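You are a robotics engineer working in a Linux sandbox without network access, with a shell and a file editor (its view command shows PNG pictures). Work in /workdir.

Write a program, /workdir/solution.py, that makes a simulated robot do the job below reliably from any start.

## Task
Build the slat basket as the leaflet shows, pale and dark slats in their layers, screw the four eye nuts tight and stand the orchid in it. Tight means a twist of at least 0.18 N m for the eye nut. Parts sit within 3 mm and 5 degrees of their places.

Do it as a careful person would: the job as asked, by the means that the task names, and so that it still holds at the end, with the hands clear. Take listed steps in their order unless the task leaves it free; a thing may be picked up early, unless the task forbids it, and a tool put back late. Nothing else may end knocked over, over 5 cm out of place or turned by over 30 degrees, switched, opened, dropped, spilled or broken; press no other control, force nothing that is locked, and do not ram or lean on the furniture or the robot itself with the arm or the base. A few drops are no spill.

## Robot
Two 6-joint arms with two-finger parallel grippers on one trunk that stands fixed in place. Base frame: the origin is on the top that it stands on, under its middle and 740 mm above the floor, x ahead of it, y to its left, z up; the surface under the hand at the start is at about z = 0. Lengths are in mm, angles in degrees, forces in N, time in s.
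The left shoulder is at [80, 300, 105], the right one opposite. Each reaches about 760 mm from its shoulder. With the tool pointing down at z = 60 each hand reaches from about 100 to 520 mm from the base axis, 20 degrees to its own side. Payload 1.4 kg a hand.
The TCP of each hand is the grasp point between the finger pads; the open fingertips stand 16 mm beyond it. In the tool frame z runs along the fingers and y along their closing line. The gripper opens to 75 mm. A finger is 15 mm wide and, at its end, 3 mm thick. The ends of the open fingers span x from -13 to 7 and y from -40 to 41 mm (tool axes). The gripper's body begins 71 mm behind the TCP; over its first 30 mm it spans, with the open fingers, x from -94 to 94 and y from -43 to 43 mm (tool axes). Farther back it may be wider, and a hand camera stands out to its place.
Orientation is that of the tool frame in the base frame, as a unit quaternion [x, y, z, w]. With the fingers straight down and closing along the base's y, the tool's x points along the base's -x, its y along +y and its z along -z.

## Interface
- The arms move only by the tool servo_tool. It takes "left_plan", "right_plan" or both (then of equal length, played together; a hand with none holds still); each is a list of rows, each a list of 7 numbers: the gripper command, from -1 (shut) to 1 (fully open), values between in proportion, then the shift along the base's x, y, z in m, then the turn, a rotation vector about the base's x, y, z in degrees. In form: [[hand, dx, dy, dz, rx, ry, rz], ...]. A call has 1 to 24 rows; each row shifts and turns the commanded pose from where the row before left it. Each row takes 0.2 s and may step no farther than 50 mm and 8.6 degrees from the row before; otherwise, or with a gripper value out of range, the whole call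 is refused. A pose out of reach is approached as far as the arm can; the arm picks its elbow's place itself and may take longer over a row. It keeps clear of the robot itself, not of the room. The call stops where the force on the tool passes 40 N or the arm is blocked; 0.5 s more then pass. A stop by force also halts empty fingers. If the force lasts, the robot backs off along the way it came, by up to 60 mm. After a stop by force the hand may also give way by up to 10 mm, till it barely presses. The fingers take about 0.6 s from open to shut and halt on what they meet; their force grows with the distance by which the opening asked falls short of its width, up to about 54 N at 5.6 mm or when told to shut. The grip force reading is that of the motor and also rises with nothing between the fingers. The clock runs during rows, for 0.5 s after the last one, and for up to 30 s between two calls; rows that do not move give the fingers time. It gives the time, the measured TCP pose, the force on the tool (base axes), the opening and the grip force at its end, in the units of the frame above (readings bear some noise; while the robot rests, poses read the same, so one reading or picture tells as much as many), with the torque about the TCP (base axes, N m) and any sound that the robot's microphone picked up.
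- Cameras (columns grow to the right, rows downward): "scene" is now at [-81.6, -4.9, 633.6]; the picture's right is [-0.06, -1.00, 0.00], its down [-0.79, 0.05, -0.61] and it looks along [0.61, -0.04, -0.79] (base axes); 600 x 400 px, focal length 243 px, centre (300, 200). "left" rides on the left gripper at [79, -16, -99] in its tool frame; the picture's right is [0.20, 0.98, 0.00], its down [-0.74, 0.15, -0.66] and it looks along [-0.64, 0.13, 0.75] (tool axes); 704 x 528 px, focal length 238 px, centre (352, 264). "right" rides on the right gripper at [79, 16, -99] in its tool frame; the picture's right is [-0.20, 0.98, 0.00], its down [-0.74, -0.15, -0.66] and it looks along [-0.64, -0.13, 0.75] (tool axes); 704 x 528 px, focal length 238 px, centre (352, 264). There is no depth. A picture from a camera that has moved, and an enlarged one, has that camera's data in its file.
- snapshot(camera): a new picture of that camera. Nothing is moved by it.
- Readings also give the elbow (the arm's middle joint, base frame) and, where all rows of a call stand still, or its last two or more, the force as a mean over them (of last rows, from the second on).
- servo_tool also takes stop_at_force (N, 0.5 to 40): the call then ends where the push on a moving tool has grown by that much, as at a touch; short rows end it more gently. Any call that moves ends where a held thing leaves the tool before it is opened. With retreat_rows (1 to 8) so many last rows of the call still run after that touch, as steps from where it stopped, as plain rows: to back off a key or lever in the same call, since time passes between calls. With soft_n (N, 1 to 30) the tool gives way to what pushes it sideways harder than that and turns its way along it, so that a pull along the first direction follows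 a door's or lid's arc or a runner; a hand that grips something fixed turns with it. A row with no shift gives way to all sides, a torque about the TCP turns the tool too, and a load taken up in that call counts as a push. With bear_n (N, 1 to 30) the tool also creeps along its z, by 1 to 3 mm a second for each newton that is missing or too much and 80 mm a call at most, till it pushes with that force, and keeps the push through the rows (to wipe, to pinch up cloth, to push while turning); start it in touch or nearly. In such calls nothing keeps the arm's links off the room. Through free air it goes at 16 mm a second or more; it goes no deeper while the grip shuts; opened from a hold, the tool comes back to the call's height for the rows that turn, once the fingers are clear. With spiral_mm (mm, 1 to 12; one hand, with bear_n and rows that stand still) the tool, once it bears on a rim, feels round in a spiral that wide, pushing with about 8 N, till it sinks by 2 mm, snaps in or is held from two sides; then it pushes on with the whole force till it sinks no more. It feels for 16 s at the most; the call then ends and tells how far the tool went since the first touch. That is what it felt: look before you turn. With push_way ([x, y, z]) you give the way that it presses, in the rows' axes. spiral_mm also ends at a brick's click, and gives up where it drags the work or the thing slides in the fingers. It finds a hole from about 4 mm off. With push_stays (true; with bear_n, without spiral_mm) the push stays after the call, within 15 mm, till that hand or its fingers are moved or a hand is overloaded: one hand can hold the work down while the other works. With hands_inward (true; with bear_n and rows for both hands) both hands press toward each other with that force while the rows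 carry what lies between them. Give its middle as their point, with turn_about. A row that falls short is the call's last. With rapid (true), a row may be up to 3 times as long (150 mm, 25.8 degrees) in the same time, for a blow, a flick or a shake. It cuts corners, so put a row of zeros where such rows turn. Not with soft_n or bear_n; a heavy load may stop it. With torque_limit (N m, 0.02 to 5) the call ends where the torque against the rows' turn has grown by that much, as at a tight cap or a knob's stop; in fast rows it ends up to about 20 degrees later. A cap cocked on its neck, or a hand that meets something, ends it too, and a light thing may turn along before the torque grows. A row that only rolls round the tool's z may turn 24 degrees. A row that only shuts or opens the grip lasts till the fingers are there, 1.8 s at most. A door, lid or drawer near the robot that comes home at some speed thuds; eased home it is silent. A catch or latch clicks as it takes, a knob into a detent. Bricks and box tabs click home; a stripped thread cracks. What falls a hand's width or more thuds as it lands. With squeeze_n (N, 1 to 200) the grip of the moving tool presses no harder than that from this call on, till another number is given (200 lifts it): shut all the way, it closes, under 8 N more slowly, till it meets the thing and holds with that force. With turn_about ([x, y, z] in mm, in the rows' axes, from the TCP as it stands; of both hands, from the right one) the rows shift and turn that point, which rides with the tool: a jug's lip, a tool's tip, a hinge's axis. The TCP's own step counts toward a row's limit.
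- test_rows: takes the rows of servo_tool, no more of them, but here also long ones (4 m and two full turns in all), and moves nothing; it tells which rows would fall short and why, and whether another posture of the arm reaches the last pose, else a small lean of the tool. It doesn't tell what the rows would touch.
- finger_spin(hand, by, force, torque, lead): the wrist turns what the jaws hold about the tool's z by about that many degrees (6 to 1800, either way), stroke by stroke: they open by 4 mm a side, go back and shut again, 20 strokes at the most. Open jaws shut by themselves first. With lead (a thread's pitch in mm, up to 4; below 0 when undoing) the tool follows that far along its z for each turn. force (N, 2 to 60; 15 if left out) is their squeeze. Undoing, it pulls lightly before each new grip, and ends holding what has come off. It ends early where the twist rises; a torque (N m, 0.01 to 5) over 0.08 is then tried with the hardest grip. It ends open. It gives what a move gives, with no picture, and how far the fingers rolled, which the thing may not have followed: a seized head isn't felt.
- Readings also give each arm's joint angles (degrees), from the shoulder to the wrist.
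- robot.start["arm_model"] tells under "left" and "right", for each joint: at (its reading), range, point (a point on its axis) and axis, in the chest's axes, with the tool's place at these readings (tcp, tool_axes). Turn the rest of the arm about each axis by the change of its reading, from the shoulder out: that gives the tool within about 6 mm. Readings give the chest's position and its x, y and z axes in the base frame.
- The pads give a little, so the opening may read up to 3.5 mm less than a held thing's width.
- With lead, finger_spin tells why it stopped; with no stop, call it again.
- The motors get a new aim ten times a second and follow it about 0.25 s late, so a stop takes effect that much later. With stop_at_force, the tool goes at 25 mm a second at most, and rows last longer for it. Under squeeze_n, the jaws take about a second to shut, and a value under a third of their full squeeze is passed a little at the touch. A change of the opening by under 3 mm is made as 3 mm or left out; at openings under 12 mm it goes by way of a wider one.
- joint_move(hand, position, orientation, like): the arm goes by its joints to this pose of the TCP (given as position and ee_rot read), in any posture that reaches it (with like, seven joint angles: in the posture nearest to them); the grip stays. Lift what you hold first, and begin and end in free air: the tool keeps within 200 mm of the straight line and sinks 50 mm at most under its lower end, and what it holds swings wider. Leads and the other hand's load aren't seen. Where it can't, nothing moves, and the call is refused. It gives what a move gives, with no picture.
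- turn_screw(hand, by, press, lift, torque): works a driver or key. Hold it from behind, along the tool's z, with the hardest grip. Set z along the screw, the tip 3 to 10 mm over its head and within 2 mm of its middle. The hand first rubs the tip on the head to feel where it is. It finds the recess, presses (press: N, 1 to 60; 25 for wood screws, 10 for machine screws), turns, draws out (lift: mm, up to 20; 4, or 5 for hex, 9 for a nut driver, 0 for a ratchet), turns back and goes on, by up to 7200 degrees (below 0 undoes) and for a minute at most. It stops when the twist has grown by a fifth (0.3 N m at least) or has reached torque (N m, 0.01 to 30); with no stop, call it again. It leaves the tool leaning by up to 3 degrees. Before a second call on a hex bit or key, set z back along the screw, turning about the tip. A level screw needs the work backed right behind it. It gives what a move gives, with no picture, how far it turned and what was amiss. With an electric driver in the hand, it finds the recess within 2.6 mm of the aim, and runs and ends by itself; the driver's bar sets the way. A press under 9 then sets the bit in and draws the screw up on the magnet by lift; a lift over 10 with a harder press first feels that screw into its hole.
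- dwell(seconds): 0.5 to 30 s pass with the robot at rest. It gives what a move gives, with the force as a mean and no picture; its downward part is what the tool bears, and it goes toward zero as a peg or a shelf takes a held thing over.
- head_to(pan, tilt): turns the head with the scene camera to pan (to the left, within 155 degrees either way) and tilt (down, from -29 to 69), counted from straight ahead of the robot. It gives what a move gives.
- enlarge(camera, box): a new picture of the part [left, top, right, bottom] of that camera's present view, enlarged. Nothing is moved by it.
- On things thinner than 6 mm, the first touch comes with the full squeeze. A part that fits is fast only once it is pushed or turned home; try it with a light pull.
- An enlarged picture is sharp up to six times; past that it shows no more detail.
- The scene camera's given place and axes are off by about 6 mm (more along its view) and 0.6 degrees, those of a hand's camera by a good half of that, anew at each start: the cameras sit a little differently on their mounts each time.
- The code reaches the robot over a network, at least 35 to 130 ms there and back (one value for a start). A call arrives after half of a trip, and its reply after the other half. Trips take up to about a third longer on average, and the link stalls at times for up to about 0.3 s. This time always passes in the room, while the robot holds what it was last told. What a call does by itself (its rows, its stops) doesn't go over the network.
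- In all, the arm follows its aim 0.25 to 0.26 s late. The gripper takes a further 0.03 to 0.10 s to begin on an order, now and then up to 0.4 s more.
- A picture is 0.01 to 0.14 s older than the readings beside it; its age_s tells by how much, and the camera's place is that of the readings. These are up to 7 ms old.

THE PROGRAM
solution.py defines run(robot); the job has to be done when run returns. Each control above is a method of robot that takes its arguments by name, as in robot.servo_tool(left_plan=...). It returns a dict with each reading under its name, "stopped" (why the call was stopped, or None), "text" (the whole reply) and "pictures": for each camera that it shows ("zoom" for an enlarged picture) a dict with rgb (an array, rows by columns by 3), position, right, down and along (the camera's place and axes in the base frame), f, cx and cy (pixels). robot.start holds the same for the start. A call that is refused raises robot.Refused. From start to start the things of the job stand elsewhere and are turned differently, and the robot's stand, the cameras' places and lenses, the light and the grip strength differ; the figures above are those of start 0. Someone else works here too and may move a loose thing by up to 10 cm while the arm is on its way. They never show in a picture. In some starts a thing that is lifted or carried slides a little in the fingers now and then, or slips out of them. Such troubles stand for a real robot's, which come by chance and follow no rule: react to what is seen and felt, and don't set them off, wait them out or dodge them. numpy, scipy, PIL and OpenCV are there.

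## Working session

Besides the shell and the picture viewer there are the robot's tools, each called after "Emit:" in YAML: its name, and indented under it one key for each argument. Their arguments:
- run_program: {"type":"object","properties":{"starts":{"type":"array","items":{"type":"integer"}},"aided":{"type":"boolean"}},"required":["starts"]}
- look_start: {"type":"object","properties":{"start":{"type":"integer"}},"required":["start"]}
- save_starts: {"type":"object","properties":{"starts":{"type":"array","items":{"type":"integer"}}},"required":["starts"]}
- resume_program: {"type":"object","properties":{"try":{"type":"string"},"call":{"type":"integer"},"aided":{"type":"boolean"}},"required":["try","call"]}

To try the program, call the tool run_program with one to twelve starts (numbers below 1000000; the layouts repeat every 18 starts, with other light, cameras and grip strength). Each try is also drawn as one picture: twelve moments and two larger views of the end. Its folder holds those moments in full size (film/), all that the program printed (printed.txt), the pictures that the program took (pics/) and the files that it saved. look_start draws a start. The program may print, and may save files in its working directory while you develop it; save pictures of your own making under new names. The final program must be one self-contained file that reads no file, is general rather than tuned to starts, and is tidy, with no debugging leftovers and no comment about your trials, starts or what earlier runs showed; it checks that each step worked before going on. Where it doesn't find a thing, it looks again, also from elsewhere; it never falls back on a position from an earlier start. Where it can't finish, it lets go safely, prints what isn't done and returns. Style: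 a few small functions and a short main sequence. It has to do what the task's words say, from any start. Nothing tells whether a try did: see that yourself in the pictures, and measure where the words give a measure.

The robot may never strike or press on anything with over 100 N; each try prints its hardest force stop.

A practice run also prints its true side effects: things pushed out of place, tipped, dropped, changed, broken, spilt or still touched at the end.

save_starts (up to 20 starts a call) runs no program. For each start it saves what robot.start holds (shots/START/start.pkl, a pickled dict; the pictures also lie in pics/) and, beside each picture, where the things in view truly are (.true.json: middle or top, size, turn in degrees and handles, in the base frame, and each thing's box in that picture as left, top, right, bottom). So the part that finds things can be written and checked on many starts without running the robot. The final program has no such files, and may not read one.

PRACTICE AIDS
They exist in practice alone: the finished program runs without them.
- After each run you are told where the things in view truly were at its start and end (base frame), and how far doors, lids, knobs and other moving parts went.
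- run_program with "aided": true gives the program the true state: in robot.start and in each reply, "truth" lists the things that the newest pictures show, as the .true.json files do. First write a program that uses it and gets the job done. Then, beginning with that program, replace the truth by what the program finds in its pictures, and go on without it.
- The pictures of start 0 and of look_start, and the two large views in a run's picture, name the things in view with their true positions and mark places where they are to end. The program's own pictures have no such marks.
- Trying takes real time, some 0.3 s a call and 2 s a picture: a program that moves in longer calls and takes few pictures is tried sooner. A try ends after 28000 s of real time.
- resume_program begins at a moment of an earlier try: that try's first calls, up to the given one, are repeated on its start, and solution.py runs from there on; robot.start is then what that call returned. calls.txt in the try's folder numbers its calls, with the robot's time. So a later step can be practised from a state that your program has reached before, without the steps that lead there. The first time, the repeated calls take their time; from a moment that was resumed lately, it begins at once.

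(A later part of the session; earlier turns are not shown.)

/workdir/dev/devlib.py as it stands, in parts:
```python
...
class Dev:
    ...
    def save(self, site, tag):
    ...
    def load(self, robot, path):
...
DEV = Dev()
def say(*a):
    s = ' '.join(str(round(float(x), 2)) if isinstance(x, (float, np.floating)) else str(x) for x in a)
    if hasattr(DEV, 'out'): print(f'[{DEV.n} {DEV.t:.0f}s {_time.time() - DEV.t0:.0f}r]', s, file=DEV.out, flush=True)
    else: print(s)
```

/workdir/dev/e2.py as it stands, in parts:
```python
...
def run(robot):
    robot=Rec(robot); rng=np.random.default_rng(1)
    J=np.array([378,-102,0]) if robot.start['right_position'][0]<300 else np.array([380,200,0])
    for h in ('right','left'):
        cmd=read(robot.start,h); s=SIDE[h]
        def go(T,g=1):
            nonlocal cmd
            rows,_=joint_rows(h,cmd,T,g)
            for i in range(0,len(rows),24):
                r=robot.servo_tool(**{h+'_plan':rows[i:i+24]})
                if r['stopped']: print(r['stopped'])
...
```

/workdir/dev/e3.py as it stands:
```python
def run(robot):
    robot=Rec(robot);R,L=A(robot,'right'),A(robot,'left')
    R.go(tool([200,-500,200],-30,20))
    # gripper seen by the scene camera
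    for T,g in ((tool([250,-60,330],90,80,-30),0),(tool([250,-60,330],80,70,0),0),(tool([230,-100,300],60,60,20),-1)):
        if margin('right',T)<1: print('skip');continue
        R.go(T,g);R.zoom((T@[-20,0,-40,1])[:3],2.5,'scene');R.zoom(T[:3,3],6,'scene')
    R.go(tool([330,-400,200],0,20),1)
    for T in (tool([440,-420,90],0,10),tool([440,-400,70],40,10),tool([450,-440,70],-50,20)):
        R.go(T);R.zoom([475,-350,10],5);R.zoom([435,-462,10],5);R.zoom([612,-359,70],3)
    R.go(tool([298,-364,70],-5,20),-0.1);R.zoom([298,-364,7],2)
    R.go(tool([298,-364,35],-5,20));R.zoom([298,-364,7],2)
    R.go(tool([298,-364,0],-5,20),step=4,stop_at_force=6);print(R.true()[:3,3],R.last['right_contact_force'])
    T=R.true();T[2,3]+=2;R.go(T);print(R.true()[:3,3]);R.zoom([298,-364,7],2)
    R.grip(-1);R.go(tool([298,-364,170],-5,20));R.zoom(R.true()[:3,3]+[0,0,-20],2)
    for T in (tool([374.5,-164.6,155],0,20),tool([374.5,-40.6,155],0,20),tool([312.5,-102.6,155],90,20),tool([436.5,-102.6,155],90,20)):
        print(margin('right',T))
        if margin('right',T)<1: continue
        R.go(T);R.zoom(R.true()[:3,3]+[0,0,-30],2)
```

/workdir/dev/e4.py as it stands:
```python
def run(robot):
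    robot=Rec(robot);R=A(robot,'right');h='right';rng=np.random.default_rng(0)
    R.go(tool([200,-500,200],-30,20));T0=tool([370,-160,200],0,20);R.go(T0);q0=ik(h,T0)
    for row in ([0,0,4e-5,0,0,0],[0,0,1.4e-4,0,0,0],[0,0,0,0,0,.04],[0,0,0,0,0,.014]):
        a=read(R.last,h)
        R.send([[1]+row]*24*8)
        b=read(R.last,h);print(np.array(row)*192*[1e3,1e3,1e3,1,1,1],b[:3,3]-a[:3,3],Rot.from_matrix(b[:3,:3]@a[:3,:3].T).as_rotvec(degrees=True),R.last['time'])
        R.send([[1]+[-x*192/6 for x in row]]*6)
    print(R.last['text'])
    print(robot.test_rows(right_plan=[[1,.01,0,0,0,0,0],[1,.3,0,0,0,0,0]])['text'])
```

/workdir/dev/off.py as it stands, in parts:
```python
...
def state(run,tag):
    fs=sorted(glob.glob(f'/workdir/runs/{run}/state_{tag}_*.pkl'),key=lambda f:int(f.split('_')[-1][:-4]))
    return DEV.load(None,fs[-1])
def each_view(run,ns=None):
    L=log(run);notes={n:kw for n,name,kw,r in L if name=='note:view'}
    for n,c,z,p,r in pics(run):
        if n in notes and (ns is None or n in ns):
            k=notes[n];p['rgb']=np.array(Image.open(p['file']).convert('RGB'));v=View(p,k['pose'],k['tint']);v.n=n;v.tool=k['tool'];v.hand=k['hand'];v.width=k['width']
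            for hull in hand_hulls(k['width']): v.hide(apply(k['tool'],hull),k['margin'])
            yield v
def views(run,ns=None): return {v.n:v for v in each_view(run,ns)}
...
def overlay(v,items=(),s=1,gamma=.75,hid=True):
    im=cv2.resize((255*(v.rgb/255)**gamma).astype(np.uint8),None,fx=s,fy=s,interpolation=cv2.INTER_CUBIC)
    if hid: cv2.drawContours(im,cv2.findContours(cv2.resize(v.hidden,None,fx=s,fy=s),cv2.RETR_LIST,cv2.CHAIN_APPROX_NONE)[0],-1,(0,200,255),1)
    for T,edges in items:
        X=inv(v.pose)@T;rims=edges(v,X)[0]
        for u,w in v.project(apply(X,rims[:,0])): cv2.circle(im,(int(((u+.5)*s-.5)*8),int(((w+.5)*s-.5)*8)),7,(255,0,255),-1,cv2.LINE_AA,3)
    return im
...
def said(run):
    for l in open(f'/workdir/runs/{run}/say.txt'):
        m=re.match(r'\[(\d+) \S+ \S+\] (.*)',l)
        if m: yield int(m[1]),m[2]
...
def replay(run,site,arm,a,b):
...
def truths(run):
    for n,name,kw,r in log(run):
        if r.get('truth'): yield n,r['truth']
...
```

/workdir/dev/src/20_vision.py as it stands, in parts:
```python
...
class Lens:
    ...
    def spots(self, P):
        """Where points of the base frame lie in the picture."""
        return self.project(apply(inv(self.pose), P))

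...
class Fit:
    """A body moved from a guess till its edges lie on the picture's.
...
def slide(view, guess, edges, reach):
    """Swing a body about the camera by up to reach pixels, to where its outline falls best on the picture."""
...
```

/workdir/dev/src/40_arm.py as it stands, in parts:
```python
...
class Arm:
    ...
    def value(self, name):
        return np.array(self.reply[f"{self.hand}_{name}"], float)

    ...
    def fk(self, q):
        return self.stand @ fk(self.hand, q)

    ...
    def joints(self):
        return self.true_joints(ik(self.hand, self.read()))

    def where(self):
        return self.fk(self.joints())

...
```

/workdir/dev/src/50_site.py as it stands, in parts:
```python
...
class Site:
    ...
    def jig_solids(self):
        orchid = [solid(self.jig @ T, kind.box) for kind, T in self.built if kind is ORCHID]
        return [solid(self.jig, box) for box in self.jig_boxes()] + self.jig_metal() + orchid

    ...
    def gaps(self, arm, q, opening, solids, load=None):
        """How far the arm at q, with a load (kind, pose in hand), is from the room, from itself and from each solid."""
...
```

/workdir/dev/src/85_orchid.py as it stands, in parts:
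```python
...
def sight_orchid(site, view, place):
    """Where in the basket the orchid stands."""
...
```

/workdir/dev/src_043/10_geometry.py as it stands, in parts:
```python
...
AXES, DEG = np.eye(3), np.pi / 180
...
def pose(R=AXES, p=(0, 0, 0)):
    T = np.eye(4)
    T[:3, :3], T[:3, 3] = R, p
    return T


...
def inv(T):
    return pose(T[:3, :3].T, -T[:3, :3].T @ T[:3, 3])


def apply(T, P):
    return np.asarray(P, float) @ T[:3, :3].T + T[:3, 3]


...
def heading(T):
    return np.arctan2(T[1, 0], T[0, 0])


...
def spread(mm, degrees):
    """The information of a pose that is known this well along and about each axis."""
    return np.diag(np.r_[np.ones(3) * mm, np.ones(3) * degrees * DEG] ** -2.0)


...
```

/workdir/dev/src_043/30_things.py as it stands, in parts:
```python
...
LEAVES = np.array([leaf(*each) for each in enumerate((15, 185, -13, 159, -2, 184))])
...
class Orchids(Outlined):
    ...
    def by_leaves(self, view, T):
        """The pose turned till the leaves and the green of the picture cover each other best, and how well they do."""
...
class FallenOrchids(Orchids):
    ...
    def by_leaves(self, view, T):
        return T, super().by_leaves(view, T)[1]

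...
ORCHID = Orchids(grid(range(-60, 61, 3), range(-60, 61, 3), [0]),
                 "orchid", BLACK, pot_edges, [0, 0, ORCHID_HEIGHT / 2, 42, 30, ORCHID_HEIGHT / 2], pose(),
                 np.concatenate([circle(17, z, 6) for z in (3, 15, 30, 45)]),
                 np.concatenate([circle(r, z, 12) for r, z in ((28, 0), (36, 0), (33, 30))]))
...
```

```bash
cd /workdir; grep -B14 -A24 "TROUBLE" runs/045_start2030/say.txt | grep -v '^\s*[~^]*$' | cut -c1-200
```

```text
[1157 2454s 1982r]    step 96.61 93.37 0.17 [4.6 2.9 2. ] [-0.23  0.16  0.23] 27.2 None
[1158 2455s 1983r]    step 101.61 98.84 0.12 [4.4 4.6 2.3] [-0.13  0.12  0.18] 27.5 None
[1162 2462s 1988r] stop right stopped in row 2 (right hand): the torque grew by the amount asked; the commanded pose is now the measured one
[1162 2462s 1988r]   stroke 22 3.84 4.28 [-1.5   1.2   1.13] [-3.7 -1.4 -2.8] [ 0.09 -0.04 -0.1 ] 5.5 True
[1163 2463s 1989r]    step 9.28 6.89 0.24 [-0.6 -2.  -0.5] [ 0.04 -0.02  0.3 ] 5.5 None
[1164 2464s 1991r]    step 14.28 10.05 0.61 [ 1.5 -2.   0.7] [0.07 0.09 0.67] 5.8 None
[1165 2465s 1992r]    step 19.28 14.67 0.69 [ 2.3 -0.4  2.7] [0.04 0.15 0.75] 6.0 None
[1165 2465s 1992r]  tight 1999.67 0.69
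[1167 2468s 1994r] DONE screw on eye nut 4
[1167 2468s 1994r] saved 18 1167
[1167 2468s 1994r] move orchid right 1.84 [ 562.6  -382.62] [ 386.93 -102.18   35.8 ] [-4.31 74.16] 35.01 50.5 True
[1171 2481s 1998r]   seen [('orchid', [562.0, -384.0], 0.9)]
[1171 2481s 1998r]  confirm True 0.97 [-0.5  -1.78 -0.57] -0.11
[1173 2485s 1999r]   arrive 11.98 [ 8.97 -3.28 20.66]
[1173 2485s 1999r] TROUBLE the right arm is held up Traceback (most recent call last):
  File "solution.py", line 2278, in attempt
    return step(site, *args) if len(site.built) == done else None
  File "solution.py", line 2149, in stand_orchid
    move = fetch(site, ORCHID, spots)
  File "solution.py", line 1906, in fetch
    elif (move := confirm(site, move)) and pick_up(site, move):
  File "solution.py", line 1849, in pick_up
    arm.arrive(between(top, T, 0.55), 1.5, tries=3)
  File "solution.py", line 1007, in arrive
    self.make_up(np.clip(off / 3, 0.4, 0.9))
  File "solution.py", line 947, in make_up
    raise Mishap(f"the {self.hand} arm is held up")
<run_path>.Mishap: the right arm is held up
[1173 2485s 1999r] saved trouble 1173
[1174 2489s 2001r] move orchid right 6.5 [ 562.1 -384.4] [ 386.93 -102.18   35.8 ] [-4.6  74.16] 35.0 50.5 True
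[1177 2494s 2003r]   seen [('orchid', [576.0, -392.0], 0.87)]
[1177 2494s 2003r]  confirm True 0.97 [13.45 -7.95 -0.08] -0.19
[1177 2494s 2004r] move orchid right 1.7 [ 575.55 -392.35] [ 366.64 -308.42    0.  ] [-4.37 74.56] 30.02 50.5 False
[1180 2504s 2008r]   seen [('orchid', [576.0, -392.0], 0.89)]
```

```bash
cd /workdir; cat > /tmp/h.py <<'E'
import sys; sys.path.insert(0,'/workdir/dev'); from off import *
first=True
for r in sorted(glob.glob('/workdir/runs/045_start*')):
    run=os.path.basename(r)
    if not os.path.exists(r+'/say.txt'): continue
    H=[(n,l) for n,l in said(run) if l.startswith(' head')]
    T={}; last={}
    for n,tr in truths(run):
        for k,t in enumerate(tr['things'] if isinstance(tr,dict) else tr):
            if 'orchid' in t['name']: last['o']=t
        sl=[t['centre'] for t in (tr['things'] if isinstance(tr,dict) else tr) if 'slat' in t['name']]
        if len(sl)==14: last['b']=np.mean(sl,0)
        T[n]=dict(last)
    if first: print(last['o']); first=False
    o=[]
    for n,l in H:
        t=T[max(k for k in T if k<=n)]; yaw=t['o'].get('yaw',0)
        c=np.array(t['o']['centre'][:2])-3*np.array([np.cos(yaw*DEG),np.sin(yaw*DEG)])-t['b'][:2]
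        o.append(f"{l[6:]} true {c.round(1)} {yaw}")
    print(run[-4:],' | '.join(o))
E
python3 /tmp/h.py | cut -c1-330
```

```text
{'name': 'basket orchid', 'centre': [380.0, -102.0, 108.0], 'size': [79.0, 52.0, 144.0], 'yaw': 89.0, 'tilt': 0, 'foot_top_z': [36.0, 180.0]}
2017 0.5 0.72 [-2.59 -2.41  0.  ] true [-2.6 -2.6] 89.0 | 0.51 0.62 [0.22 0.49 0.  ] true [1.4 0.4] 89.0
2018 0.4 0.65 [2.45 4.47 0.  ] true [1.9 4.1] 90.0 | 0.45 0.72 [0.15 1.05 0.  ] true [-0.   0.1] 91.0
2019 0.53 0.56 [ 0.05 -2.53  0.  ] true [ 0.5 -2.8] 92.0 | 0.53 0.64 [0.22 0.91 0.  ] true [0.5 1.2] 92.0
2020 0.44 0.49 [-3.16  2.21  0.  ] true [-3.1  3.5] 90.0 | 0.47 0.64 [-3.64  2.97  0.  ] true [-3.1  3.5] 90.0 | 0.47 0.43 [-2.45  2.39  0.  ] true [-3.1  3.5] 90.0 | 0.51 0.58 [2.41 0.37 0.  ] true [3.  0.5] 91.0 | 0.52 0.61 [0.95 1.89 0.  ] true [1.  2.5] 91.0
2022 0.43 0.68 [1.74 3.91 0.  ] true [1.5 4.1] 89.0 | 0.53 0.56 [0.48 1.15 0.  ] true [0.5 1.1] 89.0
2023 0.5 0.58 [-0.51  2.99  0.  ] true [-0.3  1.5] 90.0 | 0.52 0.53 [-1.31 -0.24  0.  ] true [-0.3 -1.5] 90.0
2025 0.45 0.71 [-2.2  -1.49  0.  ] true [-1.8 -1.6] -88.0 | 0.46 0.62 [ 0.09 -0.04  0.  ] true [1.2 0.4] -88.0
2026 0.4 0.65 [-4.34 -1.03  0.  ] true [-3.8 -0.6] 90.0 | 0.55 0.56 [-1.14  2.02  0.  ] true [-0.8  1.4] 90.0 | 0.58 0.61 [-0.32  0.65  0.  ] true [0.3 0.4] 91.0
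2027 0.57 0.67 [-3.87  3.28  0.  ] true [-3.4  3.4] 90.0 | 0.55 0.74 [-0.06  1.11  0.  ] true [0.6 0.4] 90.0
2030 0.54 0.6 [-5.29  0.4   0.  ] true [-4.7  1.1] -89.0 | 0.55 0.74 [1.01 1.17 0.  ] true [1.3 2.1] -89.0
2031 0.41 0.44 [-0.61 -4.18  0.  ] true [-0.5 -4.4] 88.0 | 0.55 0.69 [-0.41 -1.78  0.  ] true [ 0.1 -2.3] 80.0
```

```bash
cd /workdir; sed -n 1,198p dev/src/70_handling.py | sed -n '74,198p'; grep -n "NUT_PARTS" dev/src/*.py | head -3; sed -n '/^def hand_balls/,/^$/p;/^def hand_hulls/,/^$/p' dev/src/10_geometry.py
```

```text
    """By the faces of the ring; a quarter turn on, the same grip takes the ring by its edges."""
    for tilt in (20, 24, 28, 32, 35):
        yield Grip(pinching((-2, 0, -6), 0, tilt), 22, 5.4, abs(tilt - 26) / 8)


def pot_grips(yaws, tilts):
    """With the fingers' ends on the pot's rim. Only a hand that comes in flat can take it across the fan of leaves."""
    for yaw, tilt in grid(yaws, tilts):
        tool = pose(pointing(yaw, tilt), (0, 0, POT_HEIGHT - 3)) @ shift(1, 0, -7)
        yield Grip(tool, 66, 50.5, abs(tilt - 30) / 15 + min((yaw / 28) ** 2, 2))


def cheapest_first(*grips):
    return sorted(itertools.chain(*grips), key=lambda grip: grip.cost)


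BY_RING = [((0, 0, 1), yaw, 0, 27.0 + abs(yaw) / 30, abs(yaw) / 30) for yaw in (0, -15, 15, -30, 30)]
BY_RING_FACES = [((-2, 0, 7), 0, 0, 5.4, 0)]
BY_COLLAR = [((20, 0, 3), yaw, lean, 18.0, 1 + abs(yaw) / 15 + abs(lean) / 15)
             for yaw in (0, -12, 12) for lean in (0, -10, 10, -20, 20)]
BY_ENDS = [((6, 0, 1), 90 + yaw, 0, 39.5, 2.5 + abs(yaw) / 15) for yaw in (0, -15, 15)]
BY_POT = [((-35, 0, 12 + abs(lean) / 5), 0, lean, 46.5, abs(lean) / 15) for lean in (0, -12, 12, -22, 22)]
GRIPS = {**dict.fromkeys(SLATS.values(), cheapest_first(slat_grips())),
         FLAT_NUT: cheapest_first(flat_nut_grips()),
         EDGEWISE_NUT: cheapest_first(righting_grips(EDGEWISE_NUT, (-2, 0, 6), 28, 5.4)),
         UPRIGHT_NUT: cheapest_first(upright_nut_grips()),
         ORCHID: cheapest_first(pot_grips(range(-36, 37, 9), (22, 26, 30, 35, 42, 50))),
         FALLEN_ORCHID: cheapest_first(righting_grips(FALLEN_ORCHID, (-66, 0, 13), 68, 50.5))}
RELAY_GRIPS = {**GRIPS,  # for a move from one spot of the bench to another
               FLAT_NUT: cheapest_first(lying_grips(FLAT_NUT, BY_RING + BY_COLLAR + BY_ENDS)),
               EDGEWISE_NUT: cheapest_first(lying_grips(EDGEWISE_NUT, BY_RING_FACES + BY_COLLAR + BY_ENDS)),
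               ORCHID: cheapest_first(GRIPS[ORCHID], pot_grips(range(-90, 90, 10), [57])),
               FALLEN_ORCHID: cheapest_first(lying_grips(FALLEN_ORCHID, BY_POT))}


def strain(slack, ample, least):
    """A cost that grows as a margin shrinks from ample to the least that will do."""
    return np.inf if slack < least else 3 * max((ample - slack) / (ample - least), 0) ** 2


class Way:
    """How the hand comes to a spot: the thing's turn there, and the tool's poses at the way's top and at its end."""

    def __init__(self, cost=np.inf, turn=None, top=None, end=None):
        self.cost, self.turn, self.top, self.end = cost, turn, top, end


class Spot:
    """Where a thing lies or is to go. The hand comes in from rise above; the thing may be let go drop above it."""

    def __init__(self, kind, T, thing=None, rise=None, slant=None, drop=0, cost=0.0):
        self.kind, self.pose, self.thing, self.drop, self.cost = kind, T, thing, drop, cost
        self.rise = rise or (40.0 if kind.tone in SLATS else 60.0)
        self.slant = (6.0 if kind.name == ORCHID.name else 0.6) if slant is None else slant
        self.known, self.solids = {}, {}

    def above(self, T):
        """The top of the way in that ends at the tool pose T."""
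        return shift(*self.rise * unit(AXES[2] - self.slant * T[:3, 2])) @ T

    def clearance(self, site, arm, T, opening, load=None):
        if arm not in self.solids:
            self.solids[arm] = site.obstacles(arm, self.thing, parked=True)
        return site.gaps(arm, arm.ik(T), opening, self.solids[arm], load).min()

    def ways(self, site, arm, grip):
        swung = (self.kind, inv(grip.tool)) if self.thing and heading(grip.skew) else None
        for turn in (pose(), level(0, 0, 0, np.pi)):
            T = self.pose @ turn @ (grip.skew if self.thing else grip.askew) @ grip.tool
            q, top = arm.ik(T), self.above(T)
            cost = self.cost + strain(min(arm.leeway(q), arm.leeway(arm.ik(top))), 14, 2) + 0.1 * q[5] ** 2
            for drop in range(0, self.drop + 1, 5) if cost < np.inf else ():
                end = shift(z=drop) @ T
                gap = self.clearance(site, arm, end, grip.opening, swung)
                if gap > 1.5:
                    gap = min(gap, self.clearance(site, arm, between(end, top, 0.5), grip.opening),
                              self.clearance(site, arm, top, OPEN if self.thing else grip.opening) - 3)
                    yield Way(cost + drop / 10 + strain(gap, 8, 1.5), turn, top, end)

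    def way(self, site, arm, grip):
        """The best way in with this grip."""
        if (arm, grip) not in self.known:
            ways = list(self.ways(site, arm, grip))
            for way, (other, q) in itertools.product(ways, site.shunned):
                way.cost += (other is arm) * 2 * np.exp(-np.sum((arm.ik(way.end) - q) ** 2) / (25 * DEG) ** 2)
            self.known[arm, grip] = min(ways, key=lambda way: way.cost, default=Way())
        return self.known[arm, grip]


class Move:
    """A thing's passage in one grip from a source to a target, and the hand's ways to these."""

    def __init__(self, site, arm, grip, source, target):
        self.arm, self.grip, self.source, self.target = arm, grip, source, target
        self.take, self.give = source.way(site, arm, grip), target.way(site, arm, grip)
        self.cost = grip.cost + self.take.cost + self.give.cost


def best_move(site, grips, sources, targets, limit):
    """The cheapest way under this limit to take a thing from one of the sources to one of the targets, if any."""
    best = None
    for grip, arm, source, target in itertools.product(grips, site.arms, sources, targets):
        cost = grip.cost
        if cost >= limit:
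            break
        for spot in (source, target) if len(sources) < len(targets) else (target, source):
            near = cost + spot.cost < limit and np.linalg.norm(spot.pose[:2, 3] - arm.foot[:2]) < 720
            cost += spot.way(site, arm, grip).cost if near else np.inf
        if cost < limit:
            best, limit = Move(site, arm, grip, source, target), cost - 0.3
    return best


def free_spots(site, kind, yaws):
    """Clear places on the bench for a thing, those first that the builder reaches best."""
    arm, solids, spots = site.builder, site.obstacles(site.builder, parked=True), []
    for azimuth, radius, yaw in grid(range(-90, 91, 8), range(220, 441, 30), yaws):
        T = level(*arm.foot[:2], 0, azimuth * DEG) @ level(radius, 0, 0, yaw * DEG) @ kind.rest
        skin = apply(T, kind.skin[::len(kind.skin) // 60 + 1])
        gap = min(distances(solids, balls(skin, 0)).min(), site.room_at(skin).min() - 40)
        if gap > 14 and skin[:, 0].min() > 70 and site.on_bench(skin):
            cost = abs(radius - 320) / 100 + abs(yaw) / 60 + abs(azimuth) / 100 + strain(gap, 35, 14) / 2
            spots.append(Spot(kind, T, cost=cost))
    return sorted(spots, key=lambda spot: spot.cost)

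dev/src/30_things.py:263:NUT_PARTS = ([0, 0, 0, 14, 4.5, 14], [0, 0, -19, 9, 9, 6])
dev/src/50_site.py:109:        nuts = [solid(self.jig @ T, box, 3) for kind, T in self.built if kind is UPRIGHT_NUT for box in NUT_PARTS]
def hand_hulls(opening):
    """The gripper as convex parts in the tool's frame."""
    parts = [np.r_[finger_cut(a, 2), finger_cut(b, 2)] for a, b in zip(FINGER[:, 0], FINGER[1:, 0])]
    return [f for part in parts for f in both_fingers(part, opening)] + [corners(box) for box in PALM]

def hand_balls(hand, opening):
    """The gripper, its camera and the camera's boom as balls in the tool's frame."""
    boom = np.linspace([-14, 0, -125], LENS[hand], 12)
    return np.r_[(*both_fingers(FINGER_BALLS, opening), PALM_BALLS, balls(boom, 8), balls(boom[-1:], 17))]
```

```bash
cd /workdir; cat > /tmp/h.py <<'E'
import sys; sys.path.insert(0,'/workdir/dev'); from off import *
def rep(run,ns,tag='19'):
    site=state(run,tag); arm=site.arms[1]
    built=site.built; site.built=[b for b in built if b[0] is not ORCHID]
    S=site.jig_solids()
    for n,name,kw,r in log(run):
        if n in ns and 'right_position' in r:
            arm.reply=r; q=arm.joints(); g=site.gaps(arm,q,arm.value('width'),S)[3:]; o=np.argsort(g)[:3]
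            X=inv(site.jig)@arm.where()
            print(n,name,len(kw.get('right_plan',[])),'tcp',X[:3,3].round(1),'z',X[:3,2].round(2),'w',r['right_width'],'F',r['right_contact_force'],[(round(float(g[k]),1),(inv(site.jig)@S[k][0])[:3,3].round().tolist()) for k in o])
rep('045_start2020',[1193,1194,1195,1201,1203,1209,1275,1276]); print()
rep('045_start2031',range(1289,1308))
for run,a,b in (('045_start2020',1196,1212),('045_start2031',1293,1311),('045_start2030',1160,1178)):
    last=None
    for n,tr in truths(run):
        for t in (tr['things'] if isinstance(tr,dict) else tr):
            if 'orchid' in t['name'] and a<=n<=b and (t['centre'],t['yaw'],t['tilt'])!=last: last=(t['centre'],t['yaw'],t['tilt']); print(n,last,end=' | ')
    print()
E
python3 /tmp/h.py | cut -c1-330
```

```text
1193 servo_tool 6 tcp [ -4.3  -2.3 109.1] z [ 0.24  0.49 -0.84] w 50.4 F [0.4, 0.2, 0.5] [(14.1, [0.0, -62.0, 113.0]), (14.8, [-62.0, 0.0, 99.0]), (17.5, [-62.0, -62.0, 144.0])]
1194 servo_tool 3 tcp [ -4.4  -2.1 109. ] z [ 0.24  0.49 -0.84] w 75.0 F [0.7, 1.0, 0.3] [(5.6, [-62.0, 0.0, 99.0]), (10.6, [0.0, -62.0, 113.0]), (13.6, [61.0, -64.0, 144.0])]
1195 servo_tool 14 tcp [-21.  -38.8 180.6] z [ 0.24  0.5  -0.83] w 75.0 F [-0.9, 0.7, -1.3] [(36.4, [-62.0, -62.0, 144.0]), (38.3, [61.0, -64.0, 144.0]), (43.3, [0.0, -62.0, 113.0])]
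1201 servo_tool 7 tcp [-23.6 -41.3 191.3] z [ 0.26  0.53 -0.81] w 75.0 F [1.5, -0.4, 0.7] [(41.0, [-62.0, -62.0, 144.0]), (45.2, [61.0, -64.0, 144.0]), (54.1, [0.0, -62.0, 113.0])]
1203 servo_tool 22 tcp [ -3.2  -2.9 121.6] z [ 0.26  0.53 -0.8 ] w 75.0 F [-0.8, -0.2, 0.3] [(13.3, [-62.0, 0.0, 99.0]), (15.4, [62.0, 0.0, 99.0]), (15.6, [61.0, -64.0, 144.0])]
1209 servo_tool 22 tcp [ -4.3  -2.6 122.3] z [ 0.26  0.53 -0.81] w 75.0 F [-0.6, -1.2, 0.4] [(12.6, [-62.0, 0.0, 99.0]), (16.7, [62.0, 0.0, 99.0]), (16.8, [61.0, -64.0, 144.0])]
1275 servo_tool 22 tcp [ -5.9  -3.2 112.5] z [ 0.27  0.5  -0.82] w 75.0 F [0.2, -0.1, 0.4] [(6.0, [-62.0, 0.0, 99.0]), (11.0, [0.0, -62.0, 113.0]), (16.6, [62.0, 0.0, 99.0])]
1276 servo_tool 2 tcp [ -5.6  -2.7 110.3] z [ 0.27  0.5  -0.82] w 75.0 F [0.7, -0.1, 0.8] [(5.7, [-62.0, 0.0, 99.0]), (9.8, [0.0, -62.0, 113.0]), (16.0, [-62.0, -62.0, 144.0])]

1289 servo_tool 6 tcp [  0.3  -5.9 117.4] z [ 0.18  0.53 -0.83] w 50.5 F [-0.2, 0.0, -0.7] [(18.2, [-62.0, -63.0, 144.0]), (20.1, [61.0, -64.0, 143.0]), (20.7, [0.0, -62.0, 113.0])]
1290 servo_tool 6 tcp [  0.2  -7.1 111.5] z [ 0.18  0.53 -0.83] w 50.5 F [-1.5, 1.0, 0.1] [(12.9, [-62.0, -63.0, 144.0]), (16.4, [0.0, -62.0, 113.0]), (18.6, [61.0, -64.0, 143.0])]
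1291 servo_tool 3 tcp [  0.2  -6.9 111.5] z [ 0.18  0.53 -0.83] w 74.5 F [-0.4, -0.1, 0.1] [(7.1, [61.0, -64.0, 143.0]), (9.0, [-62.0, 0.0, 99.0]), (9.9, [62.0, 0.0, 99.0])]
1292 servo_tool 14 tcp [-11.  -44.7 184.7] z [ 0.18  0.53 -0.83] w 74.5 F [-1.7, 0.8, -2.9] [(27.9, [-62.0, -63.0, 144.0]), (31.8, [61.0, -64.0, 143.0]), (45.7, [-62.0, -63.0, 125.0])]
1294 servo_tool 23 tcp [-27.6  -3.1 242.8] z [ 0.32  0.2  -0.93] w 74.5 F [-0.3, -1.0, -1.4] [(73.5, [-60.0, 63.0, 143.0]), (94.4, [61.0, -64.0, 143.0]), (94.9, [-62.0, -63.0, 144.0])]
1296 servo_tool 22 tcp [-16.  -50.4 182.1] z [ 0.18  0.54 -0.82] w 74.5 F [1.6, -0.2, 0.0] [(21.3, [-62.0, -63.0, 144.0]), (35.2, [61.0, -64.0, 143.0]), (40.0, [-62.0, -63.0, 125.0])]
1298 servo_tool 22 tcp [ -1.3 -10.7 111. ] z [ 0.19  0.55 -0.82] w 74.5 F [-0.5, -0.8, 0.6] [(7.5, [-62.0, 0.0, 99.0]), (8.1, [-62.0, -63.0, 144.0]), (8.1, [61.0, -64.0, 143.0])]
1299 servo_tool 3 tcp [ -1.2 -11.  109.7] z [ 0.18  0.55 -0.82] w 50.8 F [-0.3, -0.1, 1.0] [(7.4, [-62.0, -63.0, 144.0]), (11.7, [0.0, -62.0, 113.0]), (16.4, [-62.0, 0.0, 99.0])]
1300 servo_tool 7 tcp [ -0.7  -7.4 119.8] z [ 0.18  0.54 -0.82] w 50.2 F [-0.8, 1.1, 0.3] [(18.3, [-62.0, -63.0, 144.0]), (20.4, [0.0, -62.0, 113.0]), (20.8, [61.0, -64.0, 143.0])]
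1301 servo_tool 6 tcp [ -0.4  -6.3 119.5] z [ 0.18  0.54 -0.82] w 50.2 F [0.2, -0.6, 3.3] [(18.9, [-62.0, -63.0, 144.0]), (21.0, [61.0, -64.0, 143.0]), (21.1, [0.0, -62.0, 113.0])]
1302 servo_tool 6 tcp [ -0.   -6.4 119.4] z [ 0.19  0.54 -0.82] w 50.2 F [1.0, 0.4, 3.7] [(18.7, [-62.0, -63.0, 144.0]), (20.7, [61.0, -64.0, 143.0]), (20.9, [0.0, -62.0, 113.0])]
1303 servo_tool 6 tcp [ -0.2  -7.2 119.6] z [ 0.19  0.54 -0.82] w 50.2 F [0.3, -0.6, 3.6] [(18.1, [-62.0, -63.0, 144.0]), (20.2, [0.0, -62.0, 113.0]), (20.7, [61.0, -64.0, 143.0])]
1304 servo_tool 6 tcp [ -1.5  -7.5 119.4] z [ 0.18  0.54 -0.82] w 50.2 F [-0.2, 0.5, 6.6] [(18.4, [-62.0, -63.0, 144.0]), (20.1, [0.0, -62.0, 113.0]), (21.7, [-62.0, 0.0, 99.0])]
1305 servo_tool 7 tcp [ -1.5  -4.7 119. ] z [ 0.2   0.56 -0.81] w 50.2 F [-1.7, -2.3, 9.2] [(16.9, [-62.0, -63.0, 144.0]), (21.1, [-62.0, 0.0, 99.0]), (21.6, [0.0, -62.0, 113.0])]
1306 servo_tool 3 tcp [ -0.9  -5.4 106.8] z [ 0.18  0.55 -0.81] w 75.1 F [-0.2, -0.7, 2.2] [(5.5, [-62.0, 0.0, 99.0]), (7.0, [61.0, -64.0, 143.0]), (8.4, [-62.0, -63.0, 144.0])]
1307 servo_tool 14 tcp [-12.4 -46.5 172.1] z [ 0.17  0.54 -0.82] w 75.1 F [0.0, 1.2, 0.0] [(19.8, [-62.0, -63.0, 144.0]), (28.8, [61.0, -64.0, 143.0]), (35.0, [0.0, -62.0, 113.0])]
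1196 ([375.0, -199.0, 108.0], 90.0, 0) | 
1293 ([328.0, -157.0, 108.0], 88.0, 0) | 1299 ([329.0, -157.0, 108.0], 88.0, 0) | 1300 ([329.0, -153.0, 108.0], 80.0, 1) | 1301 ([329.0, -152.0, 108.0], 80.0, 0) | 1302 ([330.0, -152.0, 108.0], 80.0, 0) | 1303 ([329.0, -153.0, 108.0], 80.0, 0) | 1304 ([328.0, -154.0, 108.0], 79.0, 0) | 1305 ([329.0, -151.0, 108.0], 80.0, 2) | 13
1160 ([548.0, -388.0, 72.0], -168.0, 0) | 1173 ([563.0, -404.0, 74.0], -145.0, 5) | 1174 ([561.0, -398.0, 72.0], -146.0, 0) | 
```

```bash
cd /workdir; cat > /tmp/h.py <<'E'
import sys; sys.path.insert(0,'/workdir/dev'); from off import *
run='045_start2030'; site=state(run,'18'); arm=site.arms[1]
th=[t for t in site.things if t.kind is ORCHID][0]; print(th.pose[:3,3],heading(th.pose)/DEG)
s2=DEV.load(None,glob.glob(f'/workdir/runs/{run}/state_trouble_1173.pkl')[0]); th=[t for t in s2.things if t.kind is ORCHID][0]; print(th.pose[:3,3],heading(th.pose)/DEG)
for n,name,kw,r in log(run):
    if 1168<=n<=1174 and 'right_position' in r:
        arm.reply=r; X=inv(th.pose)@arm.where()
        print(n,name,len(kw.get('right_plan',[])),X[:3,3].round(1),X[:3,2].round(2),r['right_width'],r['right_contact_force'],r['right_joint angles'],r['stopped'])
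for n,k,q in replay(run,site,arm,1173,1173): X=inv(th.pose)@arm.fk(q); print(n,k,X[:3,3].round(1),X[:3,2].round(2),(q/DEG).round(1))
V=views(run,[1171,1177]); Image.fromarray(np.hstack([overlay(v) for v in V.values()])).save('/tmp/h.png')
E
python3 /tmp/h.py | cut -c1-230
```

```text
[ 562.6  -382.62    0.46] -1.5596325200771328
[ 562.1  -384.4    -0.11] -170.923084573484
1168 servo_tool 3 [  60.3 -351.7  190.1] [-0.35 -0.45 -0.82] 75.0 [0.9, 0.4, -1.0] [28.9, 26.1, 0.0, 61.0, 65.8, 73.7, -22.8] None
1169 servo_tool 24 [ 113.2 -113.6  204.6] [-0.44  0.15 -0.89] 75.0 [1.8, 1.3, -0.4] [2.8, 10.0, 0.0, 77.3, 69.3, 97.2, 11.5] None
1170 servo_tool 19 [ 26.6 -24.5 129.9] [-0.46  0.35 -0.82] 75.0 [1.8, 0.8, 0.2] [-5.0, 25.5, 0.0, 76.4, 48.6, 104.3, 21.8] None
1172 servo_tool 3 [ 26.6 -24.5 129.8] [-0.46  0.35 -0.82] 66.0 [-1.4, 0.5, 0.0] [-5.1, 25.5, 0.0, 76.3, 48.7, 104.3, 22.0] None
1173 servo_tool 12 [  8.1  -3.7 118.2] [-0.55  0.29 -0.78] 66.0 [0.9, 0.4, 4.2] [-7.9, 27.0, 0.0, 78.6, 39.8, 98.1, 10.4] None
1174 servo_tool 15 [ 36.5 -18.  163.6] [-0.54  0.29 -0.79] 66.0 [-1.3, -1.1, -1.3] [-7.2, 20.8, 0.0, 76.7, 49.0, 98.4, 10.7] None
1173 0 [ 24.6 -23.4 127. ] [-0.47  0.34 -0.82] [ -5.6  25.7  77.   44.3 101.8  17.7]
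1173 1 [ 22.7 -22.2 124.1] [-0.48  0.33 -0.82] [ -5.8  26.   77.3  43.5 100.9  16.2]
1173 2 [ 20.8 -21.1 121.3] [-0.48  0.31 -0.82] [ -6.1  26.3  77.5  42.7 100.1  14.8]
1173 3 [ 18.9 -19.9 118.6] [-0.49  0.3  -0.82] [-6.3 26.7 77.7 41.9 99.2 13.3]
1173 4 [ 17.  -18.8 115.8] [-0.5   0.29 -0.82] [-6.6 27.  77.9 41.1 98.3 11.8]
1173 5 [ 15.  -17.6 113. ] [-0.51  0.28 -0.82] [-6.8 27.4 78.1 40.3 97.4 10.4]
1173 6 [ 13.8 -16.  110.3] [-0.51  0.27 -0.82] [-7.1 27.6 78.4 39.6 96.6  9.1]
1173 7 [ 14.7 -13.5 107.6] [-0.51  0.26 -0.82] [-7.6 27.6 78.9 39.  96.   8.6]
1173 8 [ 15.6 -10.9 104.8] [-0.51  0.26 -0.82] [-8.  27.7 79.5 38.4 95.4  8. ]
1173 9 [ 16.   -9.9 102.6] [-0.52  0.26 -0.82] [-8.2 27.7 79.9 37.9 95.2  7.8]
1173 10 [ 16.   -9.9 100.7] [-0.52  0.26 -0.82] [-8.2 27.7 80.3 37.5 95.2  7.8]
1173 11 [ 16.   -9.9 100.7] [-0.52  0.26 -0.82] [-8.2 27.7 80.3 37.5 95.2  7.8]
```

View /tmp/h.png

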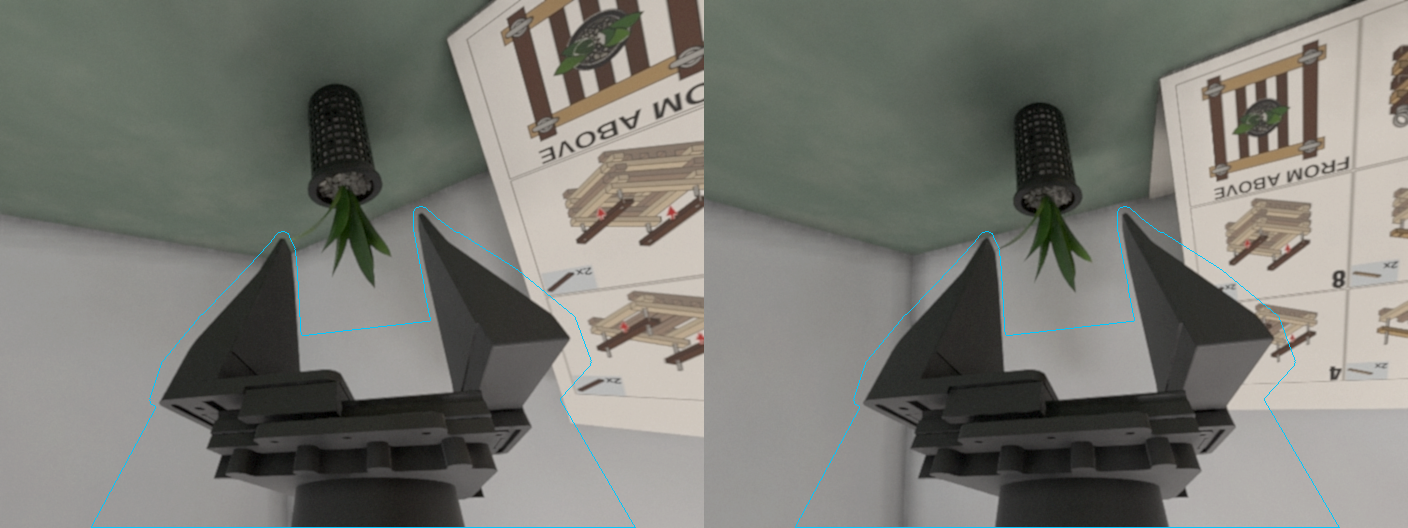

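```bash
cd /workdir; cat > /tmp/h.py <<'E'
import sys; sys.path.insert(0,'/workdir/dev'); from off import *
rows=[]
for r in sorted(glob.glob('/workdir/runs/04[35]_start*')+glob.glob('/workdir/runs/03[6-9]_start*')):
    run=os.path.basename(r)
    if not os.path.exists(r+'/say.txt') or not glob.glob(r+'/state_18_*'): continue
    T={}; last=None; reads={}
    for n,name,kw,rr in log(run):
        if 'right_position' in rr: reads[n]=rr
        tr=rr.get('truth')
        if tr:
            for t in (tr['things'] if isinstance(tr,dict) else tr):
                if 'orchid' in t['name']: last=t
        T[n]=last
    if last is None: continue
    site=state(run,'18'); mv=None
    for n,l in said(run):
        if l.startswith('move'): mv=l
        if l.startswith(' confirm'): c=n
        if mv and mv.startswith('move orchid') and (l.startswith(' pick') or 'held up' in l):
            arm=site.arms[mv.split()[2]=='right']; arm.reply=reads[n]; z=arm.where()[:3,2]
            a,b,e=T[c],T[n-1],T[n]
            if a is None: continue
            side=(np.arctan2(-z[1],-z[0])/DEG-a['yaw']+180)%360-180
            f=T[min(n+2,max(T))]
            rows.append((side,f"{run[:3]+'_'+run[9:]:9s} tilt {np.arccos(-z[2])/DEG:.0f} side {side:.0f} in: dyaw {b['yaw']-a['yaw']:.0f} d {np.linalg.norm(np.subtract(b['centre'],a['centre'])):.0f} shut: dyaw {e['yaw']-a['yaw']:.0f} d {np.linalg.norm(np.subtract(e['centre'],a['centre'])):.0f} t {e['tilt']} {mv.split()[-1]}"))
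for s,l in sorted(rows): print(l)
E
python3 /tmp/h.py
```

```text
045_2017  tilt 30 side -180 in: dyaw 0 d 0 shut: dyaw 0 d 1 t 0 False
038_76    tilt 30 side -180 in: dyaw 0 d 0 shut: dyaw 0 d 1 t 0 True
045_2031  tilt 30 side -180 in: dyaw 0 d 0 shut: dyaw 0 d 1 t 0 False
045_2027  tilt 30 side -179 in: dyaw 0 d 0 shut: dyaw -2 d 3 t 4 False
043_2000  tilt 31 side -179 in: dyaw 0 d 1 shut: dyaw 0 d 1 t 1 False
043_2015  tilt 30 side -179 in: dyaw 0 d 0 shut: dyaw 0 d 2 t 0 False
038_73    tilt 30 side -174 in: dyaw 0 d 1 shut: dyaw -2 d 4 t 4 False
038_89    tilt 30 side -173 in: dyaw 0 d 1 shut: dyaw -3 d 2 t 6 False
038_76    tilt 42 side -172 in: dyaw 0 d 0 shut: dyaw 0 d 0 t 0 False
038_78    tilt 30 side -171 in: dyaw 0 d 0 shut: dyaw 0 d 1 t 0 False
045_2020  tilt 42 side -171 in: dyaw 0 d 0 shut: dyaw 0 d 0 t 0 False
045_2022  tilt 30 side -171 in: dyaw 0 d 0 shut: dyaw 0 d 2 t 0 False
043_2002  tilt 42 side -170 in: dyaw 0 d 0 shut: dyaw 0 d 0 t 0 False
043_2000  tilt 30 side -165 in: dyaw 0 d 0 shut: dyaw -4 d 3 t 6 False
037_58    tilt 50 side -163 in: dyaw 0 d 0 shut: dyaw 0 d 2 t 0 False
036_67    tilt 42 side -162 in: dyaw 0 d 0 shut: dyaw 0 d 0 t 0 False
043_2011  tilt 42 side -160 in: dyaw 0 d 0 shut: dyaw 0 d 2 t 0 False
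043_2010  tilt 57 side -156 in: dyaw 0 d 0 shut: dyaw 0 d 3 t 0 False
037_84    tilt 50 side -154 in: dyaw 0 d 0 shut: dyaw 0 d 1 t 0 False
038_102   tilt 42 side -153 in: dyaw 0 d 0 shut: dyaw 0 d 1 t 0 False
037_84    tilt 42 side -153 in: dyaw 0 d 0 shut: dyaw 0 d 0 t 0 False
038_90    tilt 42 side -147 in: dyaw 0 d 0 shut: dyaw 0 d 3 t 0 False
043_1008  tilt 50 side -146 in: dyaw 0 d 0 shut: dyaw 0 d 1 t 0 False
036_54    tilt 35 side -140 in: dyaw 0 d 0 shut: dyaw 0 d 0 t 0 False
043_2000  tilt 42 side -31 in: dyaw 0 d 0 shut: dyaw -2 d 1 t 1 True
036_50    tilt 35 side -31 in: dyaw -2 d 2 shut: dyaw -3 d 3 t 1 True
045_2030  tilt 39 side -31 in: dyaw 0 d 0 shut: dyaw 23 d 22 t 5 True
038_86    tilt 35 side -30 in: dyaw -1 d 1 shut: dyaw -3 d 2 t 1 True
045_2030  tilt 35 side -30 in: dyaw -1 d 1 shut: dyaw -2 d 1 t 0 True
037_80    tilt 35 side -29 in: dyaw 0 d 0 shut: dyaw -1 d 1 t 0 True
036_52    tilt 35 side -29 in: dyaw 0 d 0 shut: dyaw -1 d 1 t 1 True
043_2014  tilt 35 side -27 in: dyaw 0 d 0 shut: dyaw 0 d 1 t 0 True
037_68    tilt 35 side -27 in: dyaw -1 d 0 shut: dyaw 0 d 0 t 0 True
036_63    tilt 35 side -21 in: dyaw 0 d 0 shut: dyaw 0 d 0 t 0 True
045_2025  tilt 35 side -19 in: dyaw 0 d 0 shut: dyaw 1 d 1 t 0 True
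037_68    tilt 30 side -4 in: dyaw 0 d 0 shut: dyaw 0 d 1 t 0 False
045_2030  tilt 30 side -2 in: dyaw 0 d 0 shut: dyaw -2 d 1 t 0 False
043_2005  tilt 35 side 35 in: dyaw 0 d 0 shut: dyaw 0 d 0 t 0 True
045_2023  tilt 35 side 35 in: dyaw 0 d 0 shut: dyaw 0 d 1 t 0 True
036_61    tilt 30 side 36 in: dyaw 0 d 0 shut: dyaw 0 d 0 t 0 True
036_61    tilt 35 side 36 in: dyaw 0 d 0 shut: dyaw 0 d 0 t 0 True
045_2018  tilt 35 side 144 in: dyaw 0 d 0 shut: dyaw 0 d 0 t 0 True
037_58    tilt 35 side 145 in: dyaw 0 d 0 shut: dyaw 0 d 1 t 0 True
043_2005  tilt 27 side 151 in: dyaw 0 d 0 shut: dyaw -1 d 2 t 0 False
036_64    tilt 35 side 151 in: dyaw 0 d 0 shut: dyaw 0 d 2 t 0 True
045_2026  tilt 35 side 152 in: dyaw 0 d 0 shut: dyaw 0 d 4 t 0 True
045_2019  tilt 42 side 152 in: dyaw 0 d 0 shut: dyaw 0 d 0 t 0 True
038_75    tilt 42 side 152 in: dyaw 0 d 0 shut: dyaw 0 d 1 t 0 True
045_2023  tilt 26 side 152 in: dyaw 0 d 1 shut: dyaw -1 d 3 t 2 False
036_51    tilt 35 side 152 in: dyaw 0 d 0 shut: dyaw 0 d 1 t 0 True
036_61    tilt 30 side 152 in: dyaw 0 d 0 shut: dyaw 0 d 2 t 0 False
043_2003  tilt 35 side 153 in: dyaw 0 d 0 shut: dyaw 0 d 1 t 0 True
043_2009  tilt 35 side 153 in: dyaw 0 d 0 shut: dyaw 0 d 0 t 0 True
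038_90    tilt 35 side 153 in: dyaw 0 d 0 shut: dyaw 0 d 1 t 0 True
043_2013  tilt 35 side 153 in: dyaw 0 d 0 shut: dyaw 0 d 1 t 0 True
045_2020  tilt 35 side 153 in: dyaw 0 d 0 shut: dyaw 0 d 1 t 1 True
036_67    tilt 42 side 153 in: dyaw 0 d 0 shut: dyaw 0 d 1 t 1 True
038_77    tilt 35 side 153 in: dyaw 0 d 0 shut: dyaw 0 d 1 t 0 True
043_2011  tilt 35 side 153 in: dyaw 0 d 0 shut: dyaw 0 d 1 t 1 True
036_67    tilt 42 side 153 in: dyaw 0 d 0 shut: dyaw 0 d 2 t 1 True
037_84    tilt 35 side 154 in: dyaw 0 d 0 shut: dyaw 0 d 1 t 0 True
038_78    tilt 35 side 154 in: dyaw 0 d 0 shut: dyaw 0 d 1 t 0 True
043_2002  tilt 42 side 154 in: dyaw 0 d 0 shut: dyaw 0 d 1 t 1 True
038_102   tilt 35 side 154 in: dyaw 0 d 0 shut: dyaw 0 d 0 t 0 True
043_1008  tilt 35 side 154 in: dyaw 0 d 0 shut: dyaw 0 d 2 t 1 True
045_2027  tilt 35 side 154 in: dyaw 0 d 0 shut: dyaw 0 d 2 t 1 True
045_2022  tilt 35 side 155 in: dyaw 0 d 0 shut: dyaw 1 d 2 t 0 True
043_2015  tilt 35 side 156 in: dyaw 0 d 0 shut: dyaw 0 d 1 t 1 True
043_2010  tilt 35 side 156 in: dyaw 0 d 0 shut: dyaw 0 d 0 t 0 True
045_2017  tilt 35 side 162 in: dyaw 0 d 0 shut: dyaw 0 d 0 t 0 True
038_73    tilt 35 side 162 in: dyaw 0 d 0 shut: dyaw 0 d 1 t 0 True
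038_89    tilt 35 side 163 in: dyaw 0 d 0 shut: dyaw 0 d 1 t 0 True
036_54    tilt 35 side 163 in: dyaw 0 d 0 shut: dyaw 0 d 0 t 0 True
045_2031  tilt 35 side 164 in: dyaw 0 d 0 shut: dyaw 0 d 1 t 0 True
045_2018  tilt 31 side 179 in: dyaw 0 d 1 shut: dyaw -4 d 3 t 6 False
043_2009  tilt 30 side 179 in: dyaw 0 d 0 shut: dyaw -3 d 3 t 5 False
036_67    tilt 30 side 180 in: dyaw 0 d 1 shut: dyaw -1 d 1 t 0 False
```

```bash
cd /workdir; cat > /tmp/h.py <<'E'
import sys; sys.path.insert(0,'/workdir/dev'); from off import *
import builtins
say=lambda *a:None
out=[]
for r in sorted(glob.glob('/workdir/runs/04[45]_start*')):
    run=os.path.basename(r)
    if not os.path.exists(r+'/say.txt'): continue
    H=[n for n,l in said(run) if l.startswith(' head')]
    T={}; last=None
    for n,tr in truths(run):
        for t in (tr['things'] if isinstance(tr,dict) else tr):
            if 'orchid' in t['name']: last=t
        T[n]=last
    site=state(run,'19'); place=site.built[-1][1]; o=[]
    for v in each_view(run,H):
        jig = Fit(v, slide(v, site.jig, site.jig_edges, 24), site.jig_edges, spread(10, 1.5), (12, 8, 5, 3, 2))
        st=sight_orchid(site,v,place)
        B,c=ORCHID.by_leaves(v,jig.pose@st)
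        t=T[max(k for k in T if k<=v.n)]
        e=(heading(inv(jig.pose)@B)/DEG-(t['yaw']+1)+180)%360-180
        o.append(f"{t['yaw']+1:.0f}: {e:+.1f} c{c:.2f}")
    print(run[-4:],' | '.join(o))
    im=overlay(v)
    for sp in v.spots(apply(B,LEAVES)): cv2.polylines(im,[np.int32(sp*8)],True,(255,0,255),1,cv2.LINE_AA,3)
    u=v.spots(apply(B,[[0,0,95]]))[0].astype(int); im=np.pad(im,((110,110),(110,110),(0,0)))[u[1]:u[1]+220,u[0]:u[0]+220]; out.append(cv2.resize(im,(330,330)))
Image.fromarray(np.vstack([np.hstack(out[i:i+4]) for i in range(0,12,4)])).save('/tmp/h.png')
E
python3 /tmp/h.py
```

```text
 head 0.46 0.62 [4.05 5.31 0.  ]
 head 0.52 0.61 [0.45 0.61 0.  ]
t113 91: +1.0 c0.70 | 91: -1.0 c0.76
 head 0.5 0.72 [-2.59 -2.41  0.  ]
 head 0.51 0.62 [0.22 0.49 0.  ]
2017 90: +2.0 c0.72 | 90: +2.0 c0.82
 head 0.4 0.65 [2.45 4.47 0.  ]
 head 0.45 0.72 [0.15 1.05 0.  ]
2018 91: +1.0 c0.78 | 92: -0.0 c0.72
 head 0.53 0.56 [ 0.05 -2.53  0.  ]
 head 0.53 0.64 [0.22 0.91 0.  ]
2019 93: +3.0 c0.71 | 93: -1.0 c0.70
 head 0.44 0.49 [-3.16  2.21  0.  ]
 head 0.47 0.64 [-3.64  2.97  0.  ]
 head 0.47 0.43 [-2.45  2.39  0.  ]
 head 0.51 0.58 [2.41 0.37 0.  ]
 head 0.52 0.61 [0.95 1.89 0.  ]
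2020 91: +1.0 c0.81 | 91: +1.0 c0.83 | 91: +1.0 c0.80 | 92: -0.0 c0.77 | 92: -2.0 c0.79
 head 0.43 0.68 [1.74 3.91 0.  ]
 head 0.53 0.56 [0.48 1.15 0.  ]
2022 90: -0.0 c0.78 | 90: -0.0 c0.79
 head 0.5 0.58 [-0.51  2.99  0.  ]
 head 0.52 0.53 [-1.31 -0.24  0.  ]
2023 91: -1.0 c0.77 | 91: +1.0 c0.77
 head 0.45 0.71 [-2.2  -1.49  0.  ]
 head 0.46 0.62 [ 0.09 -0.04  0.  ]
2025 -87: +1.0 c0.71 | -87: -5.0 c0.76
 head 0.4 0.65 [-4.34 -1.03  0.  ]
 head 0.55 0.56 [-1.14  2.02  0.  ]
 head 0.58 0.61 [-0.32  0.65  0.  ]
2026 91: -1.0 c0.78 | 91: +1.0 c0.76 | 92: -0.0 c0.71
 head 0.57 0.67 [-3.87  3.28  0.  ]
 head 0.55 0.74 [-0.06  1.11  0.  ]
2027 91: +1.0 c0.71 | 91: +1.0 c0.73
 head 0.54 0.6 [-5.29  0.4   0.  ]
 head 0.55 0.74 [1.01 1.17 0.  ]
2030 -88: -2.0 c0.75 | -88: -2.0 c0.80
 head 0.41 0.44 [-0.61 -4.18  0.  ]
 head 0.55 0.69 [-0.41 -1.78  0.  ]
2031 89: -1.0 c0.78 | 81: +1.0 c0.84
```

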